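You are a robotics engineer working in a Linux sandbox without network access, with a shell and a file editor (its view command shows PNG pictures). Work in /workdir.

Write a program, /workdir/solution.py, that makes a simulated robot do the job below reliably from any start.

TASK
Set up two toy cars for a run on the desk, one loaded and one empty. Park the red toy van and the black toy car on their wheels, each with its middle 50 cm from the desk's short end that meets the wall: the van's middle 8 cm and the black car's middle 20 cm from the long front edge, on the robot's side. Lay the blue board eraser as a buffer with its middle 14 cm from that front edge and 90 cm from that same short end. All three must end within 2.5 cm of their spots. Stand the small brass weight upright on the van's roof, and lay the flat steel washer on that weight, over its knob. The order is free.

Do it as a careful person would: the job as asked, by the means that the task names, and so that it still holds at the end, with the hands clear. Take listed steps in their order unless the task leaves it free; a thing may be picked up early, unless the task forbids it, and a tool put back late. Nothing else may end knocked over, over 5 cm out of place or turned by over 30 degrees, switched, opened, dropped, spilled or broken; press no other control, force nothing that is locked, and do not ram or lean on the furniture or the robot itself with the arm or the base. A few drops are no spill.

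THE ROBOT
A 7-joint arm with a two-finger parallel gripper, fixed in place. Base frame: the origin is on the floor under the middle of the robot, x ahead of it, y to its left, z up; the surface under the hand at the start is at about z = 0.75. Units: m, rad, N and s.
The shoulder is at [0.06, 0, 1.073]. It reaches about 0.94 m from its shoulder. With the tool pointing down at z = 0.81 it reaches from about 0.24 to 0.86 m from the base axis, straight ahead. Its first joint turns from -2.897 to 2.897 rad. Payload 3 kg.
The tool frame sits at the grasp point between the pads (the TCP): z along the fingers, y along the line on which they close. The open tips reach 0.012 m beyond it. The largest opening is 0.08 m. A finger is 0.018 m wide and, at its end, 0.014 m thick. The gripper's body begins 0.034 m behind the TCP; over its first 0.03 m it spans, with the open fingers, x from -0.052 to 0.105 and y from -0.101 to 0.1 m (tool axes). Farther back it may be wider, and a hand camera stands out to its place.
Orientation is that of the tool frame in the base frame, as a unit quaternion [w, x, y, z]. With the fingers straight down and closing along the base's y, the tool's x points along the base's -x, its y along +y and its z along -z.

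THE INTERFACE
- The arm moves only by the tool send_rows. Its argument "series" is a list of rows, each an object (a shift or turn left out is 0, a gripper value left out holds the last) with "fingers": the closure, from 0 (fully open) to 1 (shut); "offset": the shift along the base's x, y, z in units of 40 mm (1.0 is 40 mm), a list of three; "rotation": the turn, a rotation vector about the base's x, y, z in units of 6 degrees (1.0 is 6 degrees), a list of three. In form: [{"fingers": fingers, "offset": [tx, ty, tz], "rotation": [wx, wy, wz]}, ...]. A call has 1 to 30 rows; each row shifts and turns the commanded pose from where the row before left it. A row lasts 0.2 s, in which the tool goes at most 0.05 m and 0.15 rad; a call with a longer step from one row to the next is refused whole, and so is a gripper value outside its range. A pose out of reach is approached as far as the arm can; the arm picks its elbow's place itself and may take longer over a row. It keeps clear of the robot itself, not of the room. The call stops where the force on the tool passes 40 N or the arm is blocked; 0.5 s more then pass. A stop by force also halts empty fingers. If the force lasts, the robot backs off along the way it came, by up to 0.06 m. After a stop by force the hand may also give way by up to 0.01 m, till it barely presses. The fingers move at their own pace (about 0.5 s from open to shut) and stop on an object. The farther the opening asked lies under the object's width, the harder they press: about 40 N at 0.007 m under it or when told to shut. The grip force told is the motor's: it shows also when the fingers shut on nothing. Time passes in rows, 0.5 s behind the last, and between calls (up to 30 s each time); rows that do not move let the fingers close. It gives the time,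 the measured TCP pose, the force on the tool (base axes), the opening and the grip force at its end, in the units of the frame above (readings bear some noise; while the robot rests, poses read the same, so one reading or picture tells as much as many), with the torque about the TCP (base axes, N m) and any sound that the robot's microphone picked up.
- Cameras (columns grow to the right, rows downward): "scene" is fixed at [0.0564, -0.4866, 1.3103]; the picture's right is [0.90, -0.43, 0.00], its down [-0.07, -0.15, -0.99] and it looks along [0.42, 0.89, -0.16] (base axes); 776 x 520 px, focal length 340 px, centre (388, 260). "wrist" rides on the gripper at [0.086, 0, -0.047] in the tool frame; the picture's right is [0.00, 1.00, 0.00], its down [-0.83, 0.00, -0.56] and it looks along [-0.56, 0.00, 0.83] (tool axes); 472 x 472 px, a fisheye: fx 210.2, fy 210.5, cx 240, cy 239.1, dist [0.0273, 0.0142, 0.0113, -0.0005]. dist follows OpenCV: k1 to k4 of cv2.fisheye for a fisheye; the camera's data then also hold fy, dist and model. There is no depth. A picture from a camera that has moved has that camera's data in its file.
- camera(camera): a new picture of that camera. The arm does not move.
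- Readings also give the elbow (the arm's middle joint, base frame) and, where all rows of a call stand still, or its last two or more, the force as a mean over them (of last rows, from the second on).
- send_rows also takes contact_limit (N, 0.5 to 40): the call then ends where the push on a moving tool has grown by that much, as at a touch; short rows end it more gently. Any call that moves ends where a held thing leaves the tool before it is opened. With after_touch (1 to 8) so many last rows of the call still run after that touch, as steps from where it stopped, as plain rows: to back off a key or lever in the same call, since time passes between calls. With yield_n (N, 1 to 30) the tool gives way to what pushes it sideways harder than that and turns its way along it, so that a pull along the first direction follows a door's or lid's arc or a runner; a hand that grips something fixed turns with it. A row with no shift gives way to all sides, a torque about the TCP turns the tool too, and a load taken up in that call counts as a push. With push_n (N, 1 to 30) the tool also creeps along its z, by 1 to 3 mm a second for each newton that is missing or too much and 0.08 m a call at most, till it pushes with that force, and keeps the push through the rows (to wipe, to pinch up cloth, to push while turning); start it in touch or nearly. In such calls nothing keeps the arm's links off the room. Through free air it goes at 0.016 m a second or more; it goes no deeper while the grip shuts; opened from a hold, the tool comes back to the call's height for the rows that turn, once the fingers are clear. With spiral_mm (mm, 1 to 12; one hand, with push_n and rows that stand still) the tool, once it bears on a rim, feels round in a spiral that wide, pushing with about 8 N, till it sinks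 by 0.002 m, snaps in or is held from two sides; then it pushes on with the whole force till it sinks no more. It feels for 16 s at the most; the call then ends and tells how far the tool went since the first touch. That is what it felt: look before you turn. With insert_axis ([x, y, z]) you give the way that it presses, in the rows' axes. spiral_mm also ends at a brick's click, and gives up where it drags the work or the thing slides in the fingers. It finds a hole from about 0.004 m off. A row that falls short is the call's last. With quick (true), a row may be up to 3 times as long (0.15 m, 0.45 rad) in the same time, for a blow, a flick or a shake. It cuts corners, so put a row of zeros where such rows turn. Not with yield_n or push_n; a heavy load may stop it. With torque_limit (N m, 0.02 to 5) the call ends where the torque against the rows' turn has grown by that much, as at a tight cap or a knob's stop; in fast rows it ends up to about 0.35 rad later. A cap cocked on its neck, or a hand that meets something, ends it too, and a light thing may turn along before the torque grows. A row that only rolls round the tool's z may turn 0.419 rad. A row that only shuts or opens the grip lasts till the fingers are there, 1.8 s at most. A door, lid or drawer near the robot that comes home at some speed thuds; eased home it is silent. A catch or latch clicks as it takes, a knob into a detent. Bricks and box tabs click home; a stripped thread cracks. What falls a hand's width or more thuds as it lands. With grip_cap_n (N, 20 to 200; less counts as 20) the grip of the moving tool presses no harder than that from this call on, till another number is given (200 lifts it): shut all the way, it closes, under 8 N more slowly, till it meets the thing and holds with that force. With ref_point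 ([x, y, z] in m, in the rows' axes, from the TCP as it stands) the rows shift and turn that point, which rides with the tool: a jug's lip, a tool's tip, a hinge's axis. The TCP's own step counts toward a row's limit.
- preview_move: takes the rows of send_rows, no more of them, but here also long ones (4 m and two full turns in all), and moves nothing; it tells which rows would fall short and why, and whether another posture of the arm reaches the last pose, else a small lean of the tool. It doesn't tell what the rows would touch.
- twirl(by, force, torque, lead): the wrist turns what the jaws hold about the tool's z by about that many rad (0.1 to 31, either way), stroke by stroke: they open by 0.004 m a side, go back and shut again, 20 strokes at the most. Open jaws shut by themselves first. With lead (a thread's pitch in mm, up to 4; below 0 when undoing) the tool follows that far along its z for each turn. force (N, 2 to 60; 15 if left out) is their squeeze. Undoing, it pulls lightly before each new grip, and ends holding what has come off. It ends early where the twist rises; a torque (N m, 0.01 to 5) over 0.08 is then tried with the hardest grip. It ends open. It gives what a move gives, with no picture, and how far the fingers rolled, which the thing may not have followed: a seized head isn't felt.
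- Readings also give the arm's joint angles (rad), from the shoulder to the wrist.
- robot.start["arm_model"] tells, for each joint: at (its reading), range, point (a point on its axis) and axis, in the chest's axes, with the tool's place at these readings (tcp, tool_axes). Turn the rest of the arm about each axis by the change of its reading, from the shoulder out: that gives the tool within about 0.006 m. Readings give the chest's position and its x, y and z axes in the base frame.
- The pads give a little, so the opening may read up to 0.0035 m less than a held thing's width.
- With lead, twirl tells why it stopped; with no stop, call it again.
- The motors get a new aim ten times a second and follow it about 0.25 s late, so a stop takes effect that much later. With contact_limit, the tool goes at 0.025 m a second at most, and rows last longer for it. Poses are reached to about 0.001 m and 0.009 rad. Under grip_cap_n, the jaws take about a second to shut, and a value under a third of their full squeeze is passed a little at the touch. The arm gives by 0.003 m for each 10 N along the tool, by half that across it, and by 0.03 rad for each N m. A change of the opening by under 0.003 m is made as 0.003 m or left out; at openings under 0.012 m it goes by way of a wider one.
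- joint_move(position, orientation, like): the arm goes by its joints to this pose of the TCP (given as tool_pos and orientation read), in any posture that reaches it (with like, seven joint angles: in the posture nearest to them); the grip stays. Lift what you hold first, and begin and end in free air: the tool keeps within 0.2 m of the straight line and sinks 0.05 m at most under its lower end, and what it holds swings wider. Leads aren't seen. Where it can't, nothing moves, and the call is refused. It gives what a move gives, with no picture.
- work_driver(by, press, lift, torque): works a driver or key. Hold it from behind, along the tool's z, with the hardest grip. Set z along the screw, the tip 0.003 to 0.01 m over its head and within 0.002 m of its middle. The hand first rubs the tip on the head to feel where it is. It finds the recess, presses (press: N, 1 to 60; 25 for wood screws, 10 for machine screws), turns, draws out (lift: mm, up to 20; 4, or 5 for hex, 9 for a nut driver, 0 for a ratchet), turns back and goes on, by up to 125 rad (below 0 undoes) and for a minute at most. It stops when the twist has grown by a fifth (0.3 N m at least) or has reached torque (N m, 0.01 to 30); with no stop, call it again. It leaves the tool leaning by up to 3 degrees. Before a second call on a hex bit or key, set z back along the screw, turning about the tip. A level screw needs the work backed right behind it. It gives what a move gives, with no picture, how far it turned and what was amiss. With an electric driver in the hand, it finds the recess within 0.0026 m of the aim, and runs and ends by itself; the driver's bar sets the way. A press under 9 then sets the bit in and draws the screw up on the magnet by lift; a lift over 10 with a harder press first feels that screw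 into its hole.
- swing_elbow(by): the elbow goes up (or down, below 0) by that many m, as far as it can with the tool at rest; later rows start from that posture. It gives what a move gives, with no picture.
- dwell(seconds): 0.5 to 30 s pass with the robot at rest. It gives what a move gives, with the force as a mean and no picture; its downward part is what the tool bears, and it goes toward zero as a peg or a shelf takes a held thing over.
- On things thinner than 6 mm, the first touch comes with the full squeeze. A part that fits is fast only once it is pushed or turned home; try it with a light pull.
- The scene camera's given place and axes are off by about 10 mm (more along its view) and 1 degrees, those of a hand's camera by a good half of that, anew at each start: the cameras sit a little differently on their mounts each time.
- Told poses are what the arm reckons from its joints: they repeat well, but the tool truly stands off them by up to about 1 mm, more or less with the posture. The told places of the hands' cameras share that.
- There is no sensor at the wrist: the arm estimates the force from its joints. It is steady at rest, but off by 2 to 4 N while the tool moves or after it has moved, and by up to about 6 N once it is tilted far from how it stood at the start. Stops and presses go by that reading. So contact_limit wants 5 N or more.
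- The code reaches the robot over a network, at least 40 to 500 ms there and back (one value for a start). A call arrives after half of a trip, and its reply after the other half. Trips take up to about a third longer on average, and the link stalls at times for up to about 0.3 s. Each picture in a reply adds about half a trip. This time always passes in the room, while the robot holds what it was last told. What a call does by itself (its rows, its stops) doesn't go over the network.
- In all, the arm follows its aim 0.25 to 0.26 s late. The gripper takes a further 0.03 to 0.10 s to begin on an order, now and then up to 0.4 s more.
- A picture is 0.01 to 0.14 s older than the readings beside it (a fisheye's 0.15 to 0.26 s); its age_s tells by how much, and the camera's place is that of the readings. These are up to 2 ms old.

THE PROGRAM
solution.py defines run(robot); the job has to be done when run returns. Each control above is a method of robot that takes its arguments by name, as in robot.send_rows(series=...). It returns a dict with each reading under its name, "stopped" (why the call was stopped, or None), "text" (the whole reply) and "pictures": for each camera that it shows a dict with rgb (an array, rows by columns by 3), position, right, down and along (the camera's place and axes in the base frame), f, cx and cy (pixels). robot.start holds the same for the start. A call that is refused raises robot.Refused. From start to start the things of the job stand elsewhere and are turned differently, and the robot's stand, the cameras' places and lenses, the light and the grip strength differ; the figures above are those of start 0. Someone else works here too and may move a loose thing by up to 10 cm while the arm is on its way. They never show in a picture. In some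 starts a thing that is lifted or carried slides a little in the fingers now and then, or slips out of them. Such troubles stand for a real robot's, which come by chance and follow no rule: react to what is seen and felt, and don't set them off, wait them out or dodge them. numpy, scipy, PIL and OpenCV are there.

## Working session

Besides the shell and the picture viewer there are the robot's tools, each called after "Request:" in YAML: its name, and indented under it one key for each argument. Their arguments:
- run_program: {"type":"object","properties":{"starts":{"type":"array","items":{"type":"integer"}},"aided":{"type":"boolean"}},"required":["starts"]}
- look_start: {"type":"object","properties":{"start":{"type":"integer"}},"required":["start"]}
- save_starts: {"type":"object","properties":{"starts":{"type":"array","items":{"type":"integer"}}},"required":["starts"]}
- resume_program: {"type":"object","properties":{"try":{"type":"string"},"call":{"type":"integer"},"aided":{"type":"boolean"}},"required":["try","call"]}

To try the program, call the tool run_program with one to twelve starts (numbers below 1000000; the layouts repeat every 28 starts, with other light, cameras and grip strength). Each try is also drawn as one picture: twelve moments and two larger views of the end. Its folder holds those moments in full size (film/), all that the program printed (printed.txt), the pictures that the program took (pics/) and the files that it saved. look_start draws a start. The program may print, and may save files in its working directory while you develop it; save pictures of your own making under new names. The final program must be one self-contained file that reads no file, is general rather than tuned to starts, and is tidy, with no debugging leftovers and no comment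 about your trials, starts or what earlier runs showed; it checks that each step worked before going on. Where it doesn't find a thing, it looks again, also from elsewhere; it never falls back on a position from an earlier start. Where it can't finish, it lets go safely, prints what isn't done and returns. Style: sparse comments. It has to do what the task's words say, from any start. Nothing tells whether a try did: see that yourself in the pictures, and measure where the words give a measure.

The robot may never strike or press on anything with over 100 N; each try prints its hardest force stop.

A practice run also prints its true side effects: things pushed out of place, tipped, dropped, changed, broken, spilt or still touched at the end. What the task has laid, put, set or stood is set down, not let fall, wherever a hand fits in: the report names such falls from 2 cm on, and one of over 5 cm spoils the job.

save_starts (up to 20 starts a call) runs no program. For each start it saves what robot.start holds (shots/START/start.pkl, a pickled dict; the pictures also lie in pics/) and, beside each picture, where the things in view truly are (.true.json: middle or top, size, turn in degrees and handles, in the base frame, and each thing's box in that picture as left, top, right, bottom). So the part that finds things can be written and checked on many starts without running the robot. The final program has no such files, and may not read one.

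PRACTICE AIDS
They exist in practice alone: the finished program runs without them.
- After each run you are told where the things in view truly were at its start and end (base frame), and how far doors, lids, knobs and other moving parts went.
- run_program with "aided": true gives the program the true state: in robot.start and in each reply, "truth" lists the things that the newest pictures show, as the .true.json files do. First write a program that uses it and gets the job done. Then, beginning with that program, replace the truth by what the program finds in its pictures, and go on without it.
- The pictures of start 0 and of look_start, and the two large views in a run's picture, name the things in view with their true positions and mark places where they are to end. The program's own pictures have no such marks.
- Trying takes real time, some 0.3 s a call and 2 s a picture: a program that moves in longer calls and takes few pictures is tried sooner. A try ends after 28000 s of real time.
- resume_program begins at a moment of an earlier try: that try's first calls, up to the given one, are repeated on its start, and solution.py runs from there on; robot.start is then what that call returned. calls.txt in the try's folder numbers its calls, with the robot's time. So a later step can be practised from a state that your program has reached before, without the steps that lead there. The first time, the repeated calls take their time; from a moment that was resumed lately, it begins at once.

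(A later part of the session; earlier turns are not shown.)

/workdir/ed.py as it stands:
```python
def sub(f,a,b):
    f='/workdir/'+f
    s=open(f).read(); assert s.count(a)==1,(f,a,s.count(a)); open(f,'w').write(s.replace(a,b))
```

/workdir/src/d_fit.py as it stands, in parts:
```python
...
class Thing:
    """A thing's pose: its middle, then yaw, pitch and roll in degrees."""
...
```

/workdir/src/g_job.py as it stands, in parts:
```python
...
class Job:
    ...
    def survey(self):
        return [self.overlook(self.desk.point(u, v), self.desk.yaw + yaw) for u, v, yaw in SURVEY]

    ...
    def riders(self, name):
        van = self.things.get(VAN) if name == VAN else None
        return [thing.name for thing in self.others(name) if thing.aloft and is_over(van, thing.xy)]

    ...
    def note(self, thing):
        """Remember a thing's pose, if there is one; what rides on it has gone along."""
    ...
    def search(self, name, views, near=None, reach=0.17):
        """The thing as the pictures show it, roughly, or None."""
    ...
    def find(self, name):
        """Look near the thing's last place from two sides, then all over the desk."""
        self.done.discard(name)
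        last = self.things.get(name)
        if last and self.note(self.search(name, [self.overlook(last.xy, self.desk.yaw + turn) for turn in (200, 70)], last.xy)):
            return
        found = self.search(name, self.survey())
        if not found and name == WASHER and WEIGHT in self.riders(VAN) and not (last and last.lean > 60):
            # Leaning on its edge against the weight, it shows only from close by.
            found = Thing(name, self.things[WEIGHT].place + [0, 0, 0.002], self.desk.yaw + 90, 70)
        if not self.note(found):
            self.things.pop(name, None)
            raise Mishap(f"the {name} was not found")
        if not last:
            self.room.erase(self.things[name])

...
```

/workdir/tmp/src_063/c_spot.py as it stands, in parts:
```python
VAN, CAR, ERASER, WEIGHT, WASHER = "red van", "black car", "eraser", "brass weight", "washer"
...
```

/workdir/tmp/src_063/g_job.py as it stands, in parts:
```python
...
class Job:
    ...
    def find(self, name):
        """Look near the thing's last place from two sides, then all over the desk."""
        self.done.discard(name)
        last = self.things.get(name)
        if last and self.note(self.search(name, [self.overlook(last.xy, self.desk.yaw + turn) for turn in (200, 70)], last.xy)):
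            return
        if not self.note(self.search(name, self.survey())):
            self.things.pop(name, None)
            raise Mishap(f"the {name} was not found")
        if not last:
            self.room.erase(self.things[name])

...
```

View /workdir/tmp/w.png

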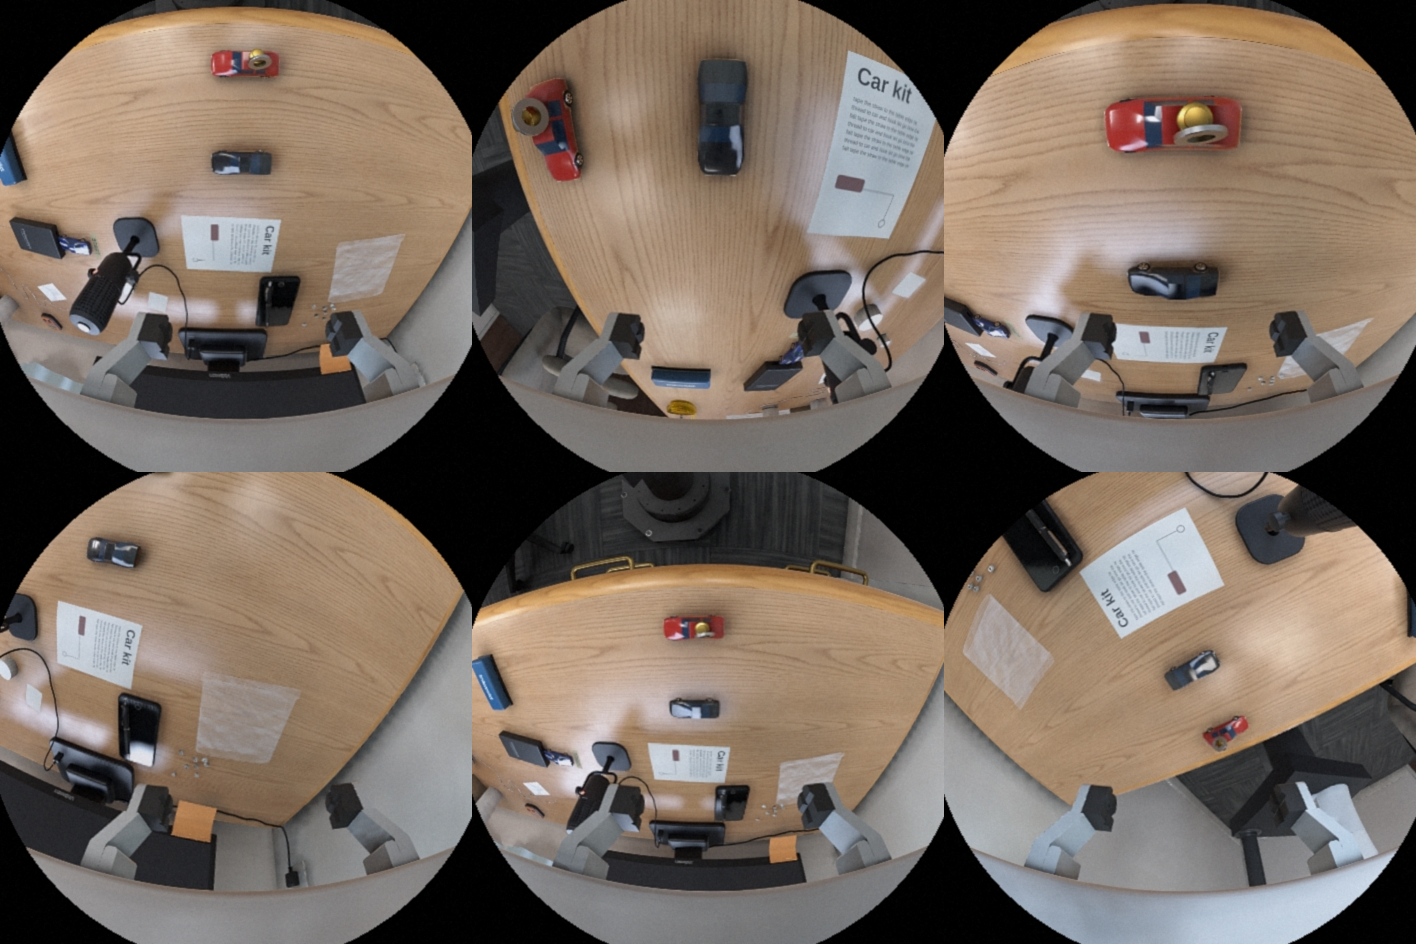

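```bash
cd /workdir && cp tmp/src_063/d_fit.py src/d_fit.py && python3 - <<'E'
from ed import sub
sub('src/g_job.py','''        found = self.search(name, self.survey())
        if not found and name == WASHER and WEIGHT in self.riders(VAN) and not (last and last.lean > 60):
            # Leaning on its edge against the weight, it shows only from close by.
            found = Thing(name, self.things[WEIGHT].place + [0, 0, 0.002], self.desk.yaw + 90, 70)
        if not self.note(found):
''','''        if not self.note(self.search(name, self.survey())):
''')
E
for f in src/*.py; do diff tmp/src_063/$(basename $f) $f; done; cat mk.sh; ./mk.sh dev exp_14.py; cat show.sh
```

```text
127a128,132
>     def face(self, view, slide=0.0):
>         """A held washer's top face; only that shows, as its sides mirror the desk."""
>         place = view.tcp + view.tool @ (self.middle + [slide, 0, 0]) + [0, 0, SIZE[self.name][2] / 2]
>         return Thing(self.name, place, bearing(view.tool[:, 0]))
> 
129,131c134,141
<         """How far a washer has slid along the pads; only its top face shows, as its sides mirror the desk."""
<         face = view.tcp + view.tool @ self.middle + [0, 0, SIZE[self.name][2] / 2]
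<         return (fit(Thing(self.name, face), [view], (0, 1)).place - face) @ view.tool[:, 0]
---
>         """How far a washer has slid along the pads."""
>         face = self.face(view)
>         return (fit(face, [view], (0, 1)).place - face.place) @ view.tool[:, 0]
> 
>     def is_level(self, view, slide):
>         """A washer that has swivelled between the pads no longer shows both sides of its ring in their places."""
>         face, across = self.face(view, slide), np.linspace(-0.005, 0.005, 5)
>         return all(mean_over(WASHER, [view], face, [side], across, 0) > 0.3 for side in (-0.0085, 0.0085))
459,460c459
<         # The roof falls toward the rear, and the knob leans with it.
<         return hold.pose(self.things[WEIGHT].xy - 0.0004 * heading(van.yaw), roof + SIZE[WEIGHT][2] + 0.003, yaw, tilt)
---
>         return hold.pose(self.things[WEIGHT].xy, roof + SIZE[WEIGHT][2] + 0.003, yaw, tilt)
527,528c526,527
<     def thread(self, pose):
<         """Lower the washer round the knob; where it lands on the knob instead, try a little to each side."""
---
>     def thread(self, hold, pose):
>         """Lower the washer round the knob; where it lands on the knob instead, try again, then a little to each side."""
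530c529
<         for shift in [np.zeros(2)] + [0.0012 * heading(pose[3] + turn) for turn in (0, 180, 90, 270)]:
---
>         for shift in [np.zeros(2)] * 2 + [0.0012 * heading(pose[3] + turn) for turn in (180, 0, 90, 270)]:
535c534,535
<             if arm.place[2] < aim[2] - 0.007:
---
>             level = hold.is_level(arm.look(), self.slides[-1])
>             if level and arm.place[2] < aim[2] - 0.007:
537a538,539
>             if not level:
>                 break
549c551
<         if slid or not shows_brass([view], self.things[WEIGHT], -0.001) or not self.thread(pose):
---
>         if slid or not shows_brass([view], self.things[WEIGHT], -0.001) or not self.thread(hold, pose):
#!/bin/bash
# mk.sh [dev]
python - "$@" <<'P'
import glob,sys
s='\n\n'.join(open(f).read() for f in sorted(glob.glob('/workdir/src/*.py')))
for a in sys.argv[1:]: s+=open('/workdir/'+('devhook.py' if a=='dev' else a)).read()
open('/workdir/solution.py','w').write(s); compile(s,'solution.py','exec'); print(len(s.splitlines()),'lines')
P
1563 lines
#!/bin/bash
grep -v "route\|release\|touch#\|carry.*None\|search.*err \[ *-\?[0-3]\.\|search eraser\|put_aside\|slide -\?0\.\|sight.*err \[ *-\?[01]\.[0-9]* *-\?[01]\.[0-9]* *-\?[012]\.[0-9 ]*\] y-\?[0-2] tl[0-9]\]\|pick.*N$" "$@" | sed 's/ |  w0.0[78][0-9]* *$//' | cut -c1-175
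```

Request:
run_program:
  starts: [80662,80053,80285,80459]
  aided: true

```text
start 80662: the program ran to its end; ended at 1836 s after 1001 calls; force stops 0; side effects: none; picture: runs/069_start80662/film.png
truly, at the start (base frame, m): red toy van middle [0.53, 0.113, 0.764], turned 45.0 degrees; oak desk middle [0.752, 0.349, 0.375], turned 45.0 degrees; black toy car middle [0.792, 0.318, 0.762], turned -17.0 degrees; board eraser middle [0.431, 0.361, 0.764], turned 45.0 degrees; twenty gram weight middle [0.517, 0.313, 0.758], turned -86.0 degrees; washer middle [0.501, 0.233, 0.751], turned -120.0 degrees; portable drive middle [0.707, 0.3, 0.761], turned 124.0 degrees; microphone mute key middle [0.54, 0.476, 0.925], slid to -0.0 (shut 0.0, open 0.002); blue toy car middle [0.649, 0.384, 0.762], turned -56.0 degrees; microphone head middle [0.54, 0.476, 0.87], turned to -0.0 degrees (shut 0.0, open 35.0); soft measuring tape middle [0.811, -0.097, 0.757], its own corners [[0.785, -0.118, 0.751], [1.014, -0.302, 0.75], [1.026, -0.292, 0.75], [0.785, -0.118, 0.767]], 57% lying open
truly, at the end (base frame, m): red toy van middle [0.254, 0.425, 0.764], turned -50.0 degrees; oak desk middle [0.752, 0.349, 0.375], turned 45.0 degrees; black toy car middle [0.335, 0.516, 0.762], turned -45.0 degrees; board eraser middle [0.574, 0.188, 0.764], turned 46.0 degrees; twenty gram weight middle [0.244, 0.432, 0.782], turned 129.0 degrees; washer middle [0.243, 0.432, 0.785], turned 5.0 degrees; microphone mute key middle [0.54, 0.476, 0.925], slid to -0.0 (shut 0.0, open 0.002); microphone head middle [0.54, 0.476, 0.87], turned to -0.0 degrees (shut 0.0, open 35.0); kit leaflet middle [0.443, 0.598, 0.751], its own corners [[0.453, 0.508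, 0.75], [0.531, 0.578, 0.751], [0.432, 0.688, 0.75], [0.354, 0.618, 0.75]], 100% lying open; desk microphone middle [0.54, 0.476, 0.8], turned 45.0 degrees; phone home key middle [0.433, 0.716, 0.761], slid to -0.0 (shut 0.0, open 0.002); top right desk drawer middle [0.472, 0.408, 0.614], slid to 0.0 (shut 0.0, open 0.4); open bead bag middle [0.3, 0.818, 0.759]; pen middle [0.489, 0.746, 0.765], turned 48.0 degrees
truly, parts that move: microphone mute key slides from 0 (shut) to 2 (open) mm: -0 at the start, -0 to -0 on the way, -0 at the end; microphone head turns from 0 (shut) to 35 (open) degrees: -0 at the start, -0 to -0 on the way, -0 at the end; phone home key slides from 0 (shut) to 2 (open) mm: -0 at the start, -0 to -0 on the way, -0 at the end; top left desk drawer slides from 0 (shut) to 400 (open) mm: 0 at the start, 0 to 0 on the way, 0 at the end; top right desk drawer slides from 0 (shut) to 400 (open) mm: 0 at the start, 0 to 0 on the way, 0 at the end; red van front left wheel turns from 0 (shut) to 360 (open) degrees: 0 at the start, 0 to 4193.7 on the way, 4181.2 at the end; red van rear left wheel turns from 0 (shut) to 360 (open) degrees: 0 at the start, -674.3 to 2870.1 on the way, 2815.9 at the end; monitor power key slides from 0 (shut) to 2 (open) mm: -0 at the start, -0 to -0 on the way, -0 at the end
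e fingers / brass weight: it slipped from the fingers / washer: the fingers did not get the washer / washer: the fingers did not get the washer / washer: the washer was not found / brass weight: the fingers did not get the brass weight / brass weight: the fingers did not get the brass weight / Done. t1836 calls 1001 pics 202 cpu 187

start 80053: the program ran to its end; ended at 1069 s after 482 calls; force stops 0; side effects: none; picture: runs/069_start80053/film.png
truly, at the start (base frame, m): red toy van middle [0.559, 0.163, 0.764], turned 45.0 degrees; oak desk middle [0.787, 0.384, 0.375], turned 45.0 degrees; black toy car middle [0.827, 0.354, 0.762], turned -17.0 degrees; board eraser middle [0.39, 0.348, 0.764], turned 45.0 degrees; twenty gram weight middle [0.585, 0.378, 0.758], turned -83.0 degrees; washer middle [0.58, 0.106, 0.751], turned -51.0 degrees; microphone mute key middle [0.575, 0.511, 0.925], slid to -0.0 (shut 0.0, open 0.002); microphone head middle [0.575, 0.511, 0.87], turned to -0.0 degrees (shut 0.0, open 35.0); kit leaflet middle [0.478, 0.634, 0.751], its own corners [[0.489, 0.543, 0.75], [0.567, 0.614, 0.751], [0.467, 0.724, 0.75], [0.389, 0.653, 0.75]], 100% lying open; desk microphone middle [0.575, 0.511, 0.8], turned 45.0 degrees
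truly, at the end (base frame, m): red toy van middle [0.281, 0.47, 0.764], turned -45.0 degrees; oak desk middle [0.787, 0.384, 0.375], turned 45.0 degrees; black toy car middle [0.37, 0.551, 0.762], turned -46.0 degrees; board eraser middle [0.608, 0.225, 0.764], turned 45.0 degrees; twenty gram weight middle [0.27, 0.475, 0.782], turned -84.0 degrees; washer middle [0.269, 0.475, 0.785], turned -58.0 degrees; black car front right wheel middle [0.379, 0.527, 0.756], turned to -1.1 degrees (shut 0.0, open 360.0); microphone head middle [0.575, 0.511, 0.87], turned to -0.0 degrees (shut 0.0, open 35.0); kit leaflet middle [0.478, 0.634, 0.751], its own corners [[0.489, 0.543, 0.75], [0.567, 0.614, 0.751], [0.467, 0.724, 0.75], [0.389, 0.653, 0.75]], 100% lying open; desk microphone middle [0.575, 0.511, 0.8], turned 45.0 degrees; phone home key middle [0.468, 0.751, 0.761], slid to -0.0 (shut 0.0, open 0.002); open bead bag middle [0.335, 0.853, 0.759]; top right desk drawer middle [0.508, 0.444, 0.614], slid to 0.0 (shut 0.0, open 0.4); pen middle [0.524, 0.781, 0.765], turned 48.0 degrees; top left desk drawer middle [0.201, 0.751, 0.614], slid to 0.0 (shut 0.0, open 0.4)
truly, parts that move: microphone mute key slides from 0 (shut) to 2 (open) mm: -0 at the start, -0 to -0 on the way, -0 at the end; microphone head turns from 0 (shut) to 35 (open) degrees: -0 at the start, -0 to -0 on the way, -0 at the end; top left desk drawer slides from 0 (shut) to 400 (open) mm: 0 at the start, 0 to 0 on the way, 0 at the end; phone home key slides from 0 (shut) to 2 (open) mm: -0 at the start, -0 to -0 on the way, -0 at the end; monitor screen turns from 0 (shut) to 15 (open) degrees: -0 at the start, -0 to -0 on the way, -0 at the end; top right desk drawer slides from 0 (shut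) to 400 (open) mm: 0 at the start, 0 to 0 on the way, 0 at the end; red van front left wheel turns from 0 (shut) to 360 (open) degrees: 0 at the start, -37.9 to 0 on the way, -37.9 at the end; red van rear left wheel turns from 0 (shut) to 360 (open) degrees: 0 at the start, -39.5 to 0 on the way, -39.5 at the end
Done. t1069 calls 482 pics 91 cpu 99

start 80285: the program ran to its end; ended at 1269 s after 614 calls; force stops 0; side effects: none; picture: runs/069_start80285/film.png
truly, at the start (base frame, m): red toy van middle [0.569, 0.17, 0.764], turned 45.0 degrees; oak desk middle [0.787, 0.384, 0.375], turned 45.0 degrees; black toy car middle [0.827, 0.353, 0.762], turned -17.0 degrees; board eraser middle [0.484, 0.351, 0.764], turned 45.0 degrees; twenty gram weight middle [0.409, 0.361, 0.758], turned 116.0 degrees; washer middle [0.497, 0.242, 0.751], turned 117.0 degrees; microphone mute key middle [0.575, 0.511, 0.925], slid to -0.0 (shut 0.0, open 0.002); microphone head middle [0.575, 0.511, 0.87], turned to -0.0 degrees (shut 0.0, open 35.0); desk microphone middle [0.575, 0.511, 0.8], turned 45.0 degrees; kit leaflet middle [0.478, 0.633, 0.751], its own corners [[0.489, 0.543, 0.75], [0.567, 0.614, 0.751], [0.468, 0.724, 0.75], [0.39, 0.653, 0.75]], 100% lying open; blue toy car middle [0.685, 0.42, 0.762], turned -56.0 degrees; top right desk drawer middle [0.508, 0.444, 0.614], slid to 0.0 (shut 0.0, open 0.4); white bottle cap middle [0.69, 0.548, 0.76], turned 45.0 degrees; microphone cord middle [0.653, 0.645, 0.781]
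truly, at the end (base frame, m): red toy van middle [0.281, 0.47, 0.764], turned -45.0 degrees; oak desk middle [0.787, 0.384, 0.375], turned 45.0 degrees; black toy car middle [0.372, 0.551, 0.762], turned -45.0 degrees; board eraser middle [0.61, 0.224, 0.764], turned 45.0 degrees; twenty gram weight middle [0.273, 0.477, 0.782], turned 115.0 degrees; washer middle [0.272, 0.478, 0.785], turned 124.0 degrees; black car front right wheel middle [0.382, 0.527, 0.756], turned to -5.1 degrees (shut 0.0, open 360.0); microphone head middle [0.575, 0.511, 0.87], turned to -0.0 degrees (shut 0.0, open 35.0); kit leaflet middle [0.478, 0.633, 0.751], its own corners [[0.489, 0.543, 0.75], [0.567, 0.614, 0.751], [0.468, 0.724, 0.75], [0.39, 0.653, 0.75]], 100% lying open; desk microphone middle [0.575, 0.511, 0.8], turned 45.0 degrees; phone home key middle [0.468, 0.751, 0.761], slid to -0.0 (shut 0.0, open 0.002); open bead bag middle [0.335, 0.853, 0.759]; top right desk drawer middle [0.508, 0.444, 0.614], slid to 0.0 (shut 0.0, open 0.4); pen middle [0.524, 0.781, 0.765], turned 48.0 degrees; top left desk drawer middle [0.201, 0.751, 0.614], slid to 0.0 (shut 0.0, open 0.4)
truly, parts that move: microphone mute key slides from 0 (shut) to 2 (open) mm: -0 at the start, -0 to -0 on the way, -0 at the end; microphone head turns from 0 (shut) to 35 (open) degrees: -0 at the start, -0 to -0 on the way, -0 at the end; top right desk drawer slides from 0 (shut) to 400 (open) mm: 0 at the start, 0 to 0 on the way, 0 at the end; top left desk drawer slides from 0 (shut) to 400 (open) mm: 0 at the start, 0 to 0 on the way, 0 at the end; phone home key slides from 0 (shut) to 2 (open) mm: -0 at the start, -0 to -0 on the way, -0 at the end; monitor screen turns from 0 (shut) to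 15 (open) degrees: -0 at the start, -0 to -0 on the way, -0 at the end; red van front left wheel turns from 0 (shut) to 360 (open) degrees: 0 at the start, -14.1 to 36 on the way, 3.2 at the end; red van rear left wheel turns from 0 (shut) to 360 (open) degrees: 0 at the start, -53.5 to 0.4 on the way, -53 at the end
Done. t1269 calls 614 pics 117 cpu 146

start 80459: the program ran to its end; ended at 1387 s after 578 calls; force stops 0; side effects: none; picture: runs/069_start80459/film.png
truly, at the start (base frame, m): red toy van middle [0.646, 0.123, 0.764], turned 45.0 degrees; oak desk middle [0.752, 0.278, 0.375], turned 45.0 degrees; black toy car middle [0.792, 0.247, 0.762], turned -17.0 degrees; board eraser middle [0.357, 0.347, 0.764], turned 45.0 degrees; twenty gram weight middle [0.518, 0.054, 0.758], turned 18.0 degrees; washer middle [0.67, -0.067, 0.751], turned -164.0 degrees; microphone mute key middle [0.54, 0.405, 0.925], slid to -0.0 (shut 0.0, open 0.002); microphone head middle [0.54, 0.405, 0.87], turned to -0.0 degrees (shut 0.0, open 35.0); blue toy car middle [0.649, 0.314, 0.762], turned -56.0 degrees; desk microphone middle [0.54, 0.405, 0.8], turned 45.0 degrees; portable drive middle [0.706, 0.229, 0.761], turned 124.0 degrees; white bottle cap middle [0.654, 0.442, 0.76], turned 45.0 degrees; microphone cord middle [0.617, 0.539, 0.781]; kit leaflet middle [0.443, 0.528, 0.751], its own corners [[0.453, 0.437, 0.75], [0.531, 0.508, 0.751], [0.432, 0.618, 0.75], [0.354, 0.547, 0.75]], 100% lying open; top right desk drawer middle [0.472, 0.338, 0.614], slid to 0.0 (shut 0.0, open 0.4); paper scrap middle [0.663, 0.521, 0.751], its own corners [[0.644, 0.49, 0.751], [0.698, 0.516, 0.751], [0.681, 0.552, 0.751], [0.627, 0.527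, 0.75]], 100% lying open
truly, at the end (base frame, m): red toy van middle [0.249, 0.36, 0.764], turned -46.0 degrees; oak desk middle [0.752, 0.278, 0.375], turned 45.0 degrees; black toy car middle [0.334, 0.444, 0.762], turned -45.0 degrees; board eraser middle [0.574, 0.118, 0.764], turned 45.0 degrees; twenty gram weight middle [0.24, 0.367, 0.782], turned 18.0 degrees; washer middle [0.239, 0.367, 0.785], turned -128.0 degrees; microphone head middle [0.54, 0.405, 0.87], turned to -0.0 degrees (shut 0.0, open 35.0); kit leaflet middle [0.443, 0.528, 0.751], its own corners [[0.453, 0.437, 0.75], [0.531, 0.508, 0.751], [0.432, 0.618, 0.75], [0.354, 0.547, 0.75]], 100% lying open; desk microphone middle [0.54, 0.405, 0.8], turned 45.0 degrees; open bead bag middle [0.3, 0.747, 0.759]; top right desk drawer middle [0.472, 0.338, 0.614], slid to 0.0 (shut 0.0, open 0.4); pen middle [0.489, 0.675, 0.765], turned 48.0 degrees
truly, parts that move: microphone mute key slides from 0 (shut) to 2 (open) mm: -0 at the start, -0 to -0 on the way, -0 at the end; microphone head turns from 0 (shut) to 35 (open) degrees: -0 at the start, -0 to -0 on the way, -0 at the end; top right desk drawer slides from 0 (shut) to 400 (open) mm: 0 at the start, 0 to 0 on the way, 0 at the end; top left desk drawer slides from 0 (shut) to 400 (open) mm: 0 at the start, 0 to 0 on the way, 0 at the end; phone home key slides from 0 (shut) to 2 (open) mm: -0 at the start, -0 to -0 on the way, -0 at the end; monitor screen turns from 0 (shut) to 15 (open) degrees: -0 at the start, -0 to -0 on the way, -0 at the end; red van rear left wheel turns from 0 (shut) to 360 (open) degrees: 0 at the start, -28.8 to 0 on the way, -20.9 at the end; monitor power key slides from 0 (shut) to 2 (open) mm: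 -0 at the start, -0 to -0 on the way, -0 at the end
Done. t1387 calls 578 pics 110 cpu 123
```

```bash
cd /workdir && for r in runs/069_*; do echo == $r; grep -n "##\|RAISED\|SOUND\|^washer\|^brass\|^red" $r/out.txt | cut -c1-190; done
```

```text
== runs/069_start80053
50:  ## STAGE 0.003 0
55:  ## level False [0.   0.11] true tilt 21 z 49.8 wt-washer [2.9 0.  7. ] wt tilt 6
65:  ## STAGE -0.003 0
69:  ## level False [0.29 0.99] true tilt 31 z 47.8 wt-washer [-2.8 -0.   6. ] wt tilt 6
79:  ## STAGE 0.002 0
84:  ## level True [1. 1.] true tilt 2 z 51.3 wt-washer [ 2.8 -0.1  9. ] wt tilt 6
86:  ## level True [1. 1.] true tilt 5 z 51.1 wt-washer [2.1 0.7 8. ] wt tilt 6
88:  ## level False [0.   0.78] true tilt 19 z 49.6 wt-washer [ 2.1 -0.7  7. ] wt tilt 6
98:  ## STAGE -0.002 0
102:  ## level True [0.43 1.  ] true tilt 0 z 46.5 wt-washer [-1.4 -0.   4. ] wt tilt 6
110:  ## placed [0.271, 0.473, 0.785] 11 [0.273, 0.474, 0.782]
121:  ## STAGE 0 0.0025
126:  ## level True [1. 1.] true tilt 1 z 51.7 wt-washer [ 0.  -2.9  9. ] wt tilt 6
128:  ## level True [1. 1.] true tilt 2 z 51.5 wt-washer [-0.  -2.8  9. ] wt tilt 6
130:  ## level True [1. 1.] true tilt 3 z 51.4 wt-washer [-0.7 -3.6  9. ] wt tilt 6
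132:  ## level True [1. 1.] true tilt 3 z 51.6 wt-washer [ 1.4 -2.8  9. ] wt tilt 6
134:  ## level True [1. 1.] true tilt 4 z 51.5 wt-washer [ 0.1 -4.2  9. ] wt tilt 6
135:  ## level True [0.78 1.  ] true tilt 3 z 46.8 wt-washer [ 0. -0.  4.] wt tilt 6
== runs/069_start80285
51:  ## STAGE 0.003 0
56:  ## level True [1. 1.] true tilt 5 z 52.2 wt-washer [5.7 0.1 9. ] wt tilt 6
58:  ## level True [0.91 0.97] true tilt 10 z 51.9 wt-washer [ 4.2 -0.   8. ] wt tilt 6
60:  ## level False [0.27 0.87] true tilt 16 z 51.0 wt-washer [4.3 0.  8. ] wt tilt 6
70:  ## STAGE -0.003 0
75:  ## level True [1. 1.] true tilt 13 z 51.0 wt-washer [-2.8 -1.4  8. ] wt tilt 6
77:  ## level True [1. 1.] true tilt 13 z 51.0 wt-washer [-2.8 -1.4  8. ] wt tilt 6
79:  ## level True [1. 1.] true tilt 15 z 50.7 wt-washer [-3.5 -0.8  8. ] wt tilt 6
80:  ## level True [0.42 1.  ] true tilt 16 z 47.1 wt-washer [-2.1 -0.7  5. ] wt tilt 6
88:  ## placed [0.271, 0.471, 0.784] 8 [0.273, 0.472, 0.781]
105:  ## STAGE 0.002 0
110:  ## level True [0.37 0.65] true tilt 18 z 51.3 wt-washer [ 2.1 -0.7  8. ] wt tilt 6
112:  ## level True [0.33 0.38] true tilt 20 z 49.3 wt-washer [1.4 0.  6. ] wt tilt 5
126:  ## STAGE -0.002 0
130:  ## level True [0.72 1.  ] true tilt 0 z 47.0 wt-washer [-0.7 -0.7  4. ] wt tilt 6
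138:  ## placed [0.273, 0.476, 0.785] 8 [0.275, 0.475, 0.782]
149:  ## STAGE 0 0.0025
154:  ## level True [1. 1.] true tilt 0 z 51.3 wt-washer [1.4 1.4 9. ] wt tilt 6
156:  ## level False [0.25 0.98] true tilt 14 z 49.8 wt-washer [0.7 0.7 8. ] wt tilt 6
175:  ## level True [0.66 1.  ] true tilt 0 z 46.9 wt-washer [ 0.7 -0.7  3. ] wt tilt 4
== runs/069_start80459
61:  ## STAGE 0.003 0
66:  ## level False [0. 0.] true tilt 30 z 50.1 wt-washer [ 3.6 -0.7  6. ] wt tilt 6
76:  ## STAGE -0.003 0
81:  ## level True [0.42 0.62] true tilt 37 z 49.0 wt-washer [-2.8  0.   6. ] wt tilt 6
95:  ## STAGE 0.002 0
100:  ## level False [0.   0.01] true tilt 27 z 49.5 wt-washer [ 2.2 -0.7  6. ] wt tilt 6
111:  ## STAGE -0.002 0
115:  ## level True [0.4 1. ] true tilt 0 z 47.0 wt-washer [-1.4 -0.   4. ] wt tilt 6
122:  ## placed [0.237, 0.366, 0.785] 10 [0.238, 0.367, 0.782]
139:  ## STAGE 0 0.0025
144:  ## level True [1. 1.] true tilt 0 z 52.7 wt-washer [ 0.7 -3.5  9. ] wt tilt 5
146:  ## level True [1. 1.] true tilt 0 z 52.8 wt-washer [ 1.4 -4.3  9. ] wt tilt 6
148:  ## level True [1. 1.] true tilt 1 z 52.7 wt-washer [-0.  -4.2  9. ] wt tilt 6
150:  ## level True [1. 1.] true tilt 1 z 52.7 wt-washer [ 2.1 -3.5  9. ] wt tilt 6
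152:  ## level True [1. 1.] true tilt 0 z 52.6 wt-washer [ 1.4 -5.6  9. ] wt tilt 6
154:  ## level True [1. 1.] true tilt 1 z 52.5 wt-washer [ 0.7 -2.1  9. ] wt tilt 6
167:  ## level True [0.58 1.  ] true tilt 0 z 47.7 wt-washer [-0.7 -0.7  4. ] wt tilt 6
== runs/069_start80662
11:  #58-60 carry red van RAISED Mishap('it slipped from the fingers')
12:red van: it slipped from the fingers
18:  #91-94 carry red van RAISED Mishap('it slipped from the fingers')
19:red van: it slipped from the fingers
51:  #220-222 carry brass weight RAISED Mishap('it slipped from the fingers')
52:brass weight: it slipped from the fingers
66:  ## STAGE 0.003 0
71:  ## level False [0.01 0.02] true tilt 37 z 48.9 wt-washer [4.3 0.  6. ] wt tilt 3
81:  ## STAGE -0.003 0
85:  ## level True [0.71 0.82] true tilt 36 z 48.7 wt-washer [-3.6 -0.8  6. ] wt tilt 4
93:  ## STAGE 0.002 0
97:  ## level True [0.61 1.  ] true tilt 179 z 46.0 wt-washer [0.  1.4 3. ] wt tilt 5
104:  ## placed [0.242, 0.443, 0.785] 178 [0.24, 0.444, 0.782]
115:  ## STAGE -0.002 0
119:  ## level True [0.69 1.  ] true tilt 180 z 47.4 wt-washer [-0.7 -0.7  4. ] wt tilt 5
126:  ## placed [0.237, 0.445, 0.785] 173 [0.239, 0.445, 0.782]
128:  #477-483 pick washer(0.2373 0.4455 0.7868 y0 l7 s0.62)[err [ 2.3 -2.5  1.8] y0 tl152] RAISED Mishap('the fingers did not get the washer')
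129:washer: the fingers did not get the washer
132:  #496-502 pick washer(0.2333 0.4502 0.7848 y0 l12 s0.55)[err [ 22.3 -13.8  22.8] y-0 tl83] RAISED Mishap('the fingers did not get the washer')
133:washer: the fingers did not get the washer
144:  #564-609 find washer RAISED Mishap('the washer was not found')
145:washer: the washer was not found
154:  #642-649 pick brass weight(0.2231 0.4692 0.7583 y0 l0 s0.52)[err [ 0.1 -1.8 -0.7] y-0 tl83] RAISED Mishap('the fingers did not get the brass weight')
155:brass weight: the fingers did not get the brass weight
159:  #668-676 pick brass weight(0.2301 0.4734 0.7583 y0 l0 s0.47)[err [ 1.1 -3.6 -1.7] y0 tl72] RAISED Mishap('the fingers did not get the brass weight')
160:brass weight: the fingers did not get the brass weight
214:  ## STAGE 0 0.0025
219:  ## level True [1. 1.] true tilt 0 z 52.3 wt-washer [ 0.4 -3.6  9. ] wt tilt 5
221:  ## level True [1. 1.] true tilt 1 z 52.1 wt-washer [ 0.5 -3.6  9. ] wt tilt 5
223:  ## level True [1. 1.] true tilt 1 z 52.1 wt-washer [-1.  -3.5  9. ] wt tilt 5
225:  ## level True [1. 1.] true tilt 0 z 52.4 wt-washer [ 1.1 -4.3  9. ] wt tilt 6
227:  ## level True [1. 1.] true tilt 0 z 52.0 wt-washer [-0.5 -5.6  9. ] wt tilt 6
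229:  ## level True [1. 1.] true tilt 1 z 51.9 wt-washer [ 1.2 -4.3  9. ] wt tilt 5
242:  ## level True [0.67 1.  ] true tilt 0 z 47.2 wt-washer [-0. -0.  4.] wt tilt 6
```

```bash
cd /workdir && sed -n 76,95p runs/069_start80459/out.txt | cut -c1-200; echo; sed -n 81,93p runs/069_start80662/out.txt | cut -c1-200; echo; sed -n 105,126p runs/069_start80285/out.txt | cut -c1-200; echo; sed -n 115,214p runs/069_start80662/out.txt | grep -v route | cut -c1-200
```

```text
  ## STAGE -0.003 0
      route (0.41 0.15 h12 y45) (0.42 0.14 h12 y45) (0.45 0.13 h12 y45) (0.47 0.13 h12 y45) (0.49 0.12 h41 y45) (0.49 0.09 h47 y45) (0.49 0.08 h47 y45) maxlift 47 n9
  #278-280 t712 p52 carry washer -> None | [ 0.2373  0.3641  0.8091 45.178  -0.    ] w0.0230 19N
      slide 0.3 mid [ 0.3 -0.  11.6] [ 0.3  0.1 11.1]
      touch#283 ['thread'] z49.0 [-0.7, -0.5, 1.0]
  ## level True [0.42 0.62] true tilt 37 z 49.0 wt-washer [-2.8  0.   6. ] wt tilt 6
  #284-288 t726 p54 release washer -> None | [ 0.2375  0.3647  0.8171 45.1783 -0.4056] w0.0799 
  #291-297 t745 p57 sight washer -> washer(0.2364 0.3649 0.7884 y0 l41 s0.61)[err [-0.6 -0.1  0.4] y0 tl38] |  w0.0799 
  #300-306 t771 p60 sight washer -> washer(0.2364 0.3650 0.7882 y0 l41 s0.61)[err [-0.6 -0.   0.2] y0 tl38] |  w0.0799 
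  #306-313 t794 p60 pick washer -> [ 0.0025 -0.      0.0092] | [ 0.238   0.3669  0.7974 48.7742  0.0473] w0.0231 19N
      route (0.49 0.08 h17 y49) (0.49 0.08 h17 y49) (0.49 0.09 h17 y49) (0.49 0.11 h17 y49) (0.49 0.12 h12 y49) (0.49 0.13 h-12 y49) (0.49 0.14 h-17 y45) maxlift 17 n6
  #313-315 t799 p60 carry washer -> None | [ 0.2863  0.4099  0.7804 45.0283 -0.2555] w0.0231 18N
  #316-320 t810 p60 release washer -> None | [ 0.2861  0.4097  0.7855 45.0285  0.1936] w0.0799 
  #313-320 t810 p60 put_aside washer -> None |  w0.0799 
  #323-323 t814 p61 sight washer -> washer(0.2859 0.4107 0.7512 y0 l0 s0.57)[err [-0.1  0.7  0.2] y0 tl0] |  w0.0799 
  #326-326 t818 p62 sight brass weight -> brass weight(0.2387 0.3674 0.7823 y0 l0 s0.78)[err [-0.3  0.4  0.3] y-0 tl6] |  w0.0799 
  #333-333 t831 p64 sight washer -> washer(0.2860 0.4103 0.7512 y0 l0 s0.56)[err [-0.   0.3  0.2] y0 tl0] |  w0.0799 
      touch#338 ['pick'] z12.9 [-0.1, 0.5, 1.4]
  #333-340 t849 p64 pick washer -> [ 0.0004 -0.      0.0116] | [ 0.286   0.4109  0.7629 44.9223 -0.0621] w0.0230 19N
  ## STAGE 0.002 0

  ## STAGE -0.003 0
      route (0.40 0.16 h12 y45) (0.42 0.14 h12 y45) (0.44 0.13 h12 y45) (0.46 0.13 h12 y45) (0.48 0.12 h41 y45) (0.49 0.10 h47 y45) (0.49 0.08 h47 y45) maxlift 47 n9
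  #307-309 t608 p57 carry washer -> None | [ 0.2386  0.4386  0.8095 45.2855  0.432 ] w0.0229 19N
      slide -0.3 mid [-0.2  0.  11.3] [-0.7  0.1 11.5]
  ## level True [0.71 0.82] true tilt 36 z 48.7 wt-washer [-3.6 -0.8  6. ] wt tilt 4
  #313-317 t620 p59 release washer -> None | [ 0.239   0.4386  0.8147 45.2855  0.432 ] w0.0798 
  #320-320 t623 p60 search washer -> washer(0.2156 0.4212 0.7512 y-45 l0 s0.71)[err [-23.4 -17.8 -36.8] y0 tl36] |  w0.0798 
  #323-323 t626 p61 sight washer -> washer(0.2154 0.4216 0.7512 y0 l0 s0.54)[err [-23.6 -17.4 -36.8] y0 tl36] |  w0.0798 
  #326-326 t628 p62 sight brass weight -> brass weight(0.2408 0.4420 0.7823 y0 l0 s0.79)[err [-1.2  1.   0.3] y0 tl4] |  w0.0798 
  #333-333 t638 p64 sight washer -> washer(0.2155 0.4216 0.7512 y0 l0 s0.54)[err [-23.5 -17.4 -36.8] y0 tl36] |  w0.0798 
      touch#342 ['pick'] z12.1 [-2.0, -0.1, -0.9]
  #333-344 t657 p64 pick washer -> [-0.0062  0.      0.0109] | [ 0.2112  0.4171  0.7621 44.9224 -0.1497] w0.0226 19N
  ## STAGE 0.002 0

  ## STAGE 0.002 0
      route (0.41 0.15 h12 y45) (0.42 0.14 h12 y45) (0.45 0.13 h12 y45) (0.47 0.13 h12 y45) (0.49 0.12 h35 y45) (0.49 0.10 h47 y45) (0.49 0.08 h47 y45) maxlift 47 n9
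  #367-369 t775 p68 carry washer -> None | [ 0.2753  0.4767  0.8096 45.0283  0.1497] w0.0227 17N
      slide 0.7 mid [-0.1  0.  11.5] [ 0.7 -0.3 11.6]
      touch#377 ['thread'] z51.3 [-0.8, -0.9, -0.2]
  ## level True [0.37 0.65] true tilt 18 z 51.3 wt-washer [ 2.1 -0.7  8. ] wt tilt 6
      touch#381 ['thread'] z49.3 [-0.8, -1.4, -0.1]
  ## level True [0.33 0.38] true tilt 20 z 49.3 wt-washer [1.4 0.  6. ] wt tilt 5
  #382-386 t798 p71 release washer -> None | [ 0.2755  0.477   0.8178 45.0277  0.2736] w0.0798 
  #389-394 t813 p74 sight washer -> washer(0.2754 0.4768 0.7890 y0 l26 s0.59)[err [0.4 0.8 1. ] y-0 tl23] |  w0.0798 
  #397-402 t836 p77 sight washer -> washer(0.2754 0.4768 0.7888 y0 l24 s0.59)[err [0.4 0.8 0.8] y-0 tl23] |  w0.0798 
  #402-408 t856 p77 pick washer -> [-0.0001  0.      0.0088] | [ 0.2757  0.4762  0.7976 35.7467 -0.0739] w0.0227 21N
      route (0.49 0.08 h12 y36) (0.49 0.09 h12 y36) (0.49 0.10 h11 y36) (0.48 0.13 h-7 y41) (0.47 0.13 h-21 y51) (0.45 0.14 h-21 y51) (0.44 0.14 h-21 y45) maxlift 12 n0
  #408-410 t862 p77 carry washer -> None | [ 0.285   0.5515  0.7765 45.0279  0.1678] w0.0227 21N
  #413-417 t873 p77 release washer -> None | [ 0.2849  0.5505  0.783  44.9224 -0.2556] w0.0798 
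  #408-417 t873 p77 put_aside washer -> None |  w0.0798 
  #420-420 t876 p78 sight washer -> washer(0.2846 0.5504 0.7512 y0 l0 s0.57)[err [-0.4  1.4  0.2] y-0 tl0] |  w0.0798 
  #423-423 t880 p79 sight brass weight -> brass weight(0.2748 0.4758 0.7823 y0 l0 s0.82)[err [-0.2  0.8  0.3] y-0 tl6] |  w0.0798 
  #430-430 t890 p81 sight washer -> washer(0.2846 0.5504 0.7512 y0 l0 s0.57)[err [-0.4  1.4  0.2] y-0 tl0] |  w0.0798 
      touch#437 ['pick'] z12.6 [-0.9, -0.2, 0.1]
  #430-439 t909 p81 pick washer -> [0.0005 0.     0.0116] | [ 0.285   0.5507  0.7628 44.9224 -0.    ] w0.0227 17N
  ## STAGE -0.002 0

  ## STAGE -0.002 0
  #426-428 t829 p81 carry washer -> None | [ 0.2378  0.4442  0.8087 45.0285  0.1936] w0.0229 19N
      slide -0.3 mid [-0.3 -0.  11.2] [-0.  -0.3 10.7]
  ## level True [0.69 1.  ] true tilt 180 z 47.4 wt-washer [-0.7 -0.7  4. ] wt tilt 5
  #437-441 t844 p83 release washer -> None | [ 0.2377  0.4446  0.8154 45.1341 -0.2555] w0.0798 
  #444-448 t858 p86 sight washer -> washer(0.2371 0.4459 0.7866 y0 l7 s0.59)[err [0.1 0.9 1.6] y0 tl173] |  w0.0798 
  #453-453 t873 p87 sight eraser -> eraser(0.5740 0.1891 0.7640 y45 l0 s0.77)[err [-0.   1.1  0. ] y0 tl0] |  w0.0798 
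  #458-458 t883 p88 sight black car -> black car(0.3348 0.5162 0.7600 y-45 l0 s0.59)[err [-0.2  0.2 -2. ] y-0 tl0] |  w0.0798 
  #461-461 t887 p89 sight red van -> red van(0.2465 0.4347 0.7620 y-45 l0 s0.49)[err [ 0.5 -0.3 -2. ] y-0 tl0] |  w0.0798 
  #464-469 t904 p92 sight washer -> washer(0.2368 0.4457 0.7866 y0 l5 s0.61)[err [-0.2  0.7  1.6] y0 tl173] |  w0.0798 
  ## placed [0.237, 0.445, 0.785] 173 [0.239, 0.445, 0.782]
  #472-477 t926 p95 sight washer -> washer(0.2373 0.4455 0.7868 y0 l7 s0.62)[err [0.3 0.5 1.8] y0 tl173] |  w0.0798 
  #477-483 pick washer(0.2373 0.4455 0.7868 y0 l7 s0.62)[err [ 2.3 -2.5  1.8] y0 tl152] RAISED Mishap('the fingers did not get the washer')
washer: the fingers did not get the washer
      touch#485 ['let_go'] z45.8 [-1.9, 0.3, -0.2]
  #491-496 t966 p98 sight washer -> washer(0.2333 0.4502 0.7848 y0 l12 s0.55)[err [0.3 0.2 0.8] y0 tl169] |  w0.0801 
  #496-502 pick washer(0.2333 0.4502 0.7848 y0 l12 s0.55)[err [ 22.3 -13.8  22.8] y-0 tl83] RAISED Mishap('the fingers did not get the washer')
washer: the fingers did not get the washer
  #508-508 t993 p99 search washer -> None |  w0.0798 
  #511-511 t999 p100 search red van -> None |  w0.0798 
  #511-511 t999 p100 sight red van -> red van(0.2307 0.4425 0.7620 y-53 l0 s0.07)[err [-261.3  252.5   -2. ] y-8 tl0] |  w0.0798 
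  #518-518 t1017 p102 search red van -> None |  w0.0798 
  #553-553 t1066 p113 search red van -> red van(0.4909 0.1907 0.7620 y-45 l0 s0.58)[err [-1.1  0.7 -2. ] y-0 tl0] |  w0.0798 
  #511-553 t1066 p113 find red van -> None |  w0.0798 
  #558-558 t1080 p114 sight red van -> red van(0.4917 0.1903 0.7620 y-44 l0 s0.46)[err [-0.3  0.3 -2. ] y1 tl0] |  w0.0798 
  #508-564 t1095 p116 sight washer -> washer(0.2252 0.4544 0.7866 y0 l30 s0.05)[err [14.2 -9.6 24.6] y-0 tl83] |  w0.0798 
  #572-572 t1114 p118 search washer -> None |  w0.0798 
  #609-609 t1167 p129 search washer -> None |  w0.0798 
  #564-609 find washer RAISED Mishap('the washer was not found')
washer: the washer was not found
  #619-619 t1185 p131 sight red van -> red van(0.4918 0.1906 0.7620 y-45 l0 s0.44)[err [-0.2  0.6 -2. ] y0 tl0] |  w0.0798 
  #619-627 t1198 p132 pick red van -> [-0.0001  0.      0.0043] | [  0.4916   0.1906   0.7663 -44.517   -0.1686] w0.0286 18N
  #627-630 t1210 p132 carry red van -> None | [  0.2509   0.432    0.7888 -45.029   -0.4491] w0.0286 19N
      touch#632 ['set_down'] z28.1 [-1.1, -0.3, -1.3]
  #632-636 t1220 p132 release red van -> None | [  0.2502   0.4305   0.8174 -45.0281  -0.062 ] w0.0798 
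  #639-639 t1223 p133 sight red van -> red van(0.2492 0.4330 0.7620 y309 l0 s0.52)[err [ 0.2 -0.  -2. ] y0 tl0] |  w0.0798 
  #642-642 t1229 p134 sight brass weight -> brass weight(0.2231 0.4692 0.7583 y0 l0 s0.52)[err [ 1.1 -0.8 -0.7] y-0 tl82] |  w0.0798 
  #642-649 pick brass weight(0.2231 0.4692 0.7583 y0 l0 s0.52)[err [ 0.1 -1.8 -0.7] y-0 tl83] RAISED Mishap('the fingers did not get the brass weight')
brass weight: the fingers did not get the brass weight
  #657-657 t1253 p136 sight brass weight -> brass weight(0.2303 0.4730 0.7583 y0 l0 s0.47)[err [ 1.3 -3.  -0.7] y-0 tl84] |  w0.0796 
  #660-660 t1257 p137 sight red van -> red van(0.2490 0.4322 0.7620 y309 l0 s0.56)[err [-0.   0.2 -2. ] y-0 tl0] |  w0.0796 
  #668-668 t1272 p139 sight brass weight -> brass weight(0.2301 0.4734 0.7583 y0 l0 s0.47)[err [ 1.1 -2.6 -0.7] y-0 tl84] |  w0.0796 
  #668-676 pick brass weight(0.2301 0.4734 0.7583 y0 l0 s0.47)[err [ 1.1 -3.6 -1.7] y0 tl72] RAISED Mishap('the fingers did not get the brass weight')
brass weight: the fingers did not get the brass weight
      touch#678 ['let_go'] z14.2 [-1.1, 0.8, -0.7]
  #683-683 t1298 p141 sight brass weight -> brass weight(0.2238 0.4728 0.7583 y0 l0 s0.44)[err [ 0.8 -2.2 -0.7] y0 tl82] |  w0.0801 
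  #686-686 t1303 p142 sight red van -> red van(0.2488 0.4317 0.7620 y308 l0 s0.56)[err [-0.2 -0.3 -2. ] y-1 tl0] |  w0.0801 
  #695-695 t1318 p144 sight brass weight -> brass weight(0.2256 0.4719 0.7583 y0 l0 s0.48)[err [ 2.6 -3.1 -0.7] y0 tl82] |  w0.0801 
  #695-706 t1335 p145 pick brass weight -> [0.0029 0.     0.0062] | [  0.225    0.4747   0.7646 104.5418  -0.342 ] w0.0159 19N
  #706-708 t1342 p145 carry brass weight -> None | [ 0.2437  0.4458  0.794  39.4075 -0.1386] w0.0159 19N
      touch#709 ['set_down'] z36.1 [-0.7, -0.7, 0.6]
  #709-713 t1351 p145 release brass weight -> None | [ 0.2436  0.4451  0.8173 38.899   0.0699] w0.0801 
  #716-716 t1354 p146 search brass weight -> brass weight(0.2755 0.4693 0.7583 y-45 l0 s0.70)[err [-1.5  0.3  0.3] y-0 tl91] |  w0.0801 
  #718-718 t1356 p147 sight brass weight -> brass weight(0.2765 0.4699 0.7580 y105 l90 s0.48)[err [-0.5  0.9  0. ] y0 tl91] |  w0.0801 
  #721-721 t1362 p148 sight red van -> red van(0.2541 0.4247 0.7620 y309 l0 s0.58)[err [-0.9 -0.3 -2. ] y-0 tl0] |  w0.0801 
  #730-730 t1376 p150 sight brass weight -> brass weight(0.2768 0.4699 0.7580 y106 l90 s0.50)[err [-0.2  0.9  0. ] y0 tl91] |  w0.0801 
      touch#736 ['pick'] z14.5 [-5.1, 1.5, 1.2]
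  #730-737 t1388 p151 pick brass weight -> [0.0054 0.     0.0066] | [ 0.2822  0.4708  0.7646 15.9845  0.0816] w0.0161 18N
  #737-739 t1392 p151 carry brass weight -> None | [ 0.2822  0.4764  0.7765 45.0288  0.2374] w0.0161 18N
      touch#740 ['set_down'] z16.7 [-1.1, 1.9, -0.1]
  #740-744 t1401 p151 release brass weight -> None | [ 0.2821  0.4769  0.7984 45.0279  0.0801] w0.0796 
  #737-744 t1401 p151 put_aside brass weight -> None |  w0.0796 
  #747-747 t1404 p152 search brass weight -> brass weight(0.2614 0.4556 0.7583 y-45 l0 s0.70)[err [1.4 0.6 0.3] y0 tl91] |  w0.0796 
  #749-749 t1405 p153 sight brass weight -> brass weight(0.2615 0.4561 0.7580 y135 l90 s0.37)[err [1.5 1.1 0. ] y-0 tl91] |  w0.0796 
  #752-752 t1411 p154 sight red van -> red van(0.2536 0.4253 0.7620 y310 l0 s0.53)[err [-1.4  0.3 -2. ] y-0 tl0] |  w0.0796 
  #761-761 t1425 p156 sight brass weight -> brass weight(0.2611 0.4557 0.7580 y136 l90 s0.37)[err [1.1 0.7 0. ] y-0 tl91] |  w0.0796 
  #761-768 t1436 p157 pick brass weight -> [ 0.0045 -0.      0.0056] | [ 0.2641  0.459   0.7636 45.6441 -0.3779] w0.0161 19N
  #768-770 t1440 p157 carry brass weight -> None | [ 0.2881  0.483   0.7755 44.6667 -0.3615] w0.0161 19N
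      touch#771 ['set_down'] z15.9 [-2.5, -0.3, 1.0]
  #771-775 t1449 p157 release brass weight -> None | [ 0.2883  0.483   0.7977 44.6667 -0.3615] w0.0796 
  #768-775 t1449 p157 put_aside brass weight -> None |  w0.0796 
  #778-778 t1452 p158 sight brass weight -> brass weight(0.2890 0.4836 0.7580 y149 l90 s0.51)[err [ 0.   0.6 -1. ] y0 tl93] |  w0.0796 
  #781-781 t1457 p159 sight red van -> red van(0.2514 0.4271 0.7620 y310 l0 s0.58)[err [-0.6  0.1 -2. ] y0 tl0] |  w0.0796 
  #790-790 t1473 p161 sight brass weight -> brass weight(0.2894 0.4835 0.7580 y148 l90 s0.50)[err [ 0.4  0.5 -1. ] y0 tl93] |  w0.0796 
  #790-799 t1487 p162 pick brass weight -> [-0.001  -0.      0.0085] | [  0.2868   0.4852   0.766  -32.1755 -14.5523] w0.0148 19N
  #799-802 t1499 p162 carry brass weight -> None | [  0.2525   0.555    0.7783 135.1909 -14.6806] w0.0148 19N
      touch#804 ['set_down'] z16.5 [-0.8, 2.5, 2.3]
  #804-808 t1511 p162 release brass weight -> None | [  0.2525   0.5547   0.798  134.7598  51.8923] w0.0798 
  #799-808 t1511 p162 put_aside brass weight -> None |  w0.0798 
  #811-811 t1516 p163 sight brass weight -> brass weight(0.2517 0.5562 0.7583 y0 l0 s0.70)[err [-0.3  0.2  0.3] y-0 tl0] |  w0.0798 
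  #814-814 t1522 p164 sight red van -> red van(0.2522 0.4272 0.7620 y310 l0 s0.58)[err [ 0.2  0.2 -2. ] y0 tl0] |  w0.0798 
  #823-823 t1536 p166 sight brass weight -> brass weight(0.2521 0.5564 0.7583 y0 l0 s0.71)[err [0.1 0.4 0.3] y-0 tl0] |  w0.0798 
  #823-830 t1549 p167 pick brass weight -> [ 0.0004 -0.      0.006 ] | [ 0.2519  0.5572  0.7643 44.9223  0.0621] w0.0148 18N
  #830-832 t1555 p167 carry brass weight -> None | [ 0.246   0.4362  0.7939 40.1328  0.2547] w0.0148 18N
      touch#833 ['set_down'] z40.7 [-1.2, 0.0, -0.4]
  #833-837 t1563 p167 release brass weight -> None | [ 0.2456  0.4351  0.8218 40.1328  0.2547] w0.0801 
  #840-840 t1566 p168 sight brass weight -> brass weight(0.2427 0.4344 0.7823 y0 l0 s0.80)[err [-0.3  0.4  0.3] y-0 tl6] |  w0.0801 
  #879-879 t1620 p179 search washer -> washer(0.2922 0.4811 0.7512 y-45 l0 s0.54)[err [ 0.2 -0.9  0.2] y-0 tl0] |  w0.0801 
  #840-879 t1620 p179 find washer -> None |  w0.0801 
  #883-883 t1631 p180 sight washer -> washer(0.2914 0.4827 0.7512 y0 l0 s0.59)[err [-0.6  0.7  0.2] y-0 tl0] |  w0.0801 
      touch#888 ['pick'] z12.5 [-1.6, 1.1, 0.4]
  #883-890 t1646 p180 pick washer -> [ 0.0005 -0.      0.0113] | [ 0.2916  0.4832  0.7625 44.6667  0.106 ] w0.0229 19N
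  ## STAGE 0 0.0025
```

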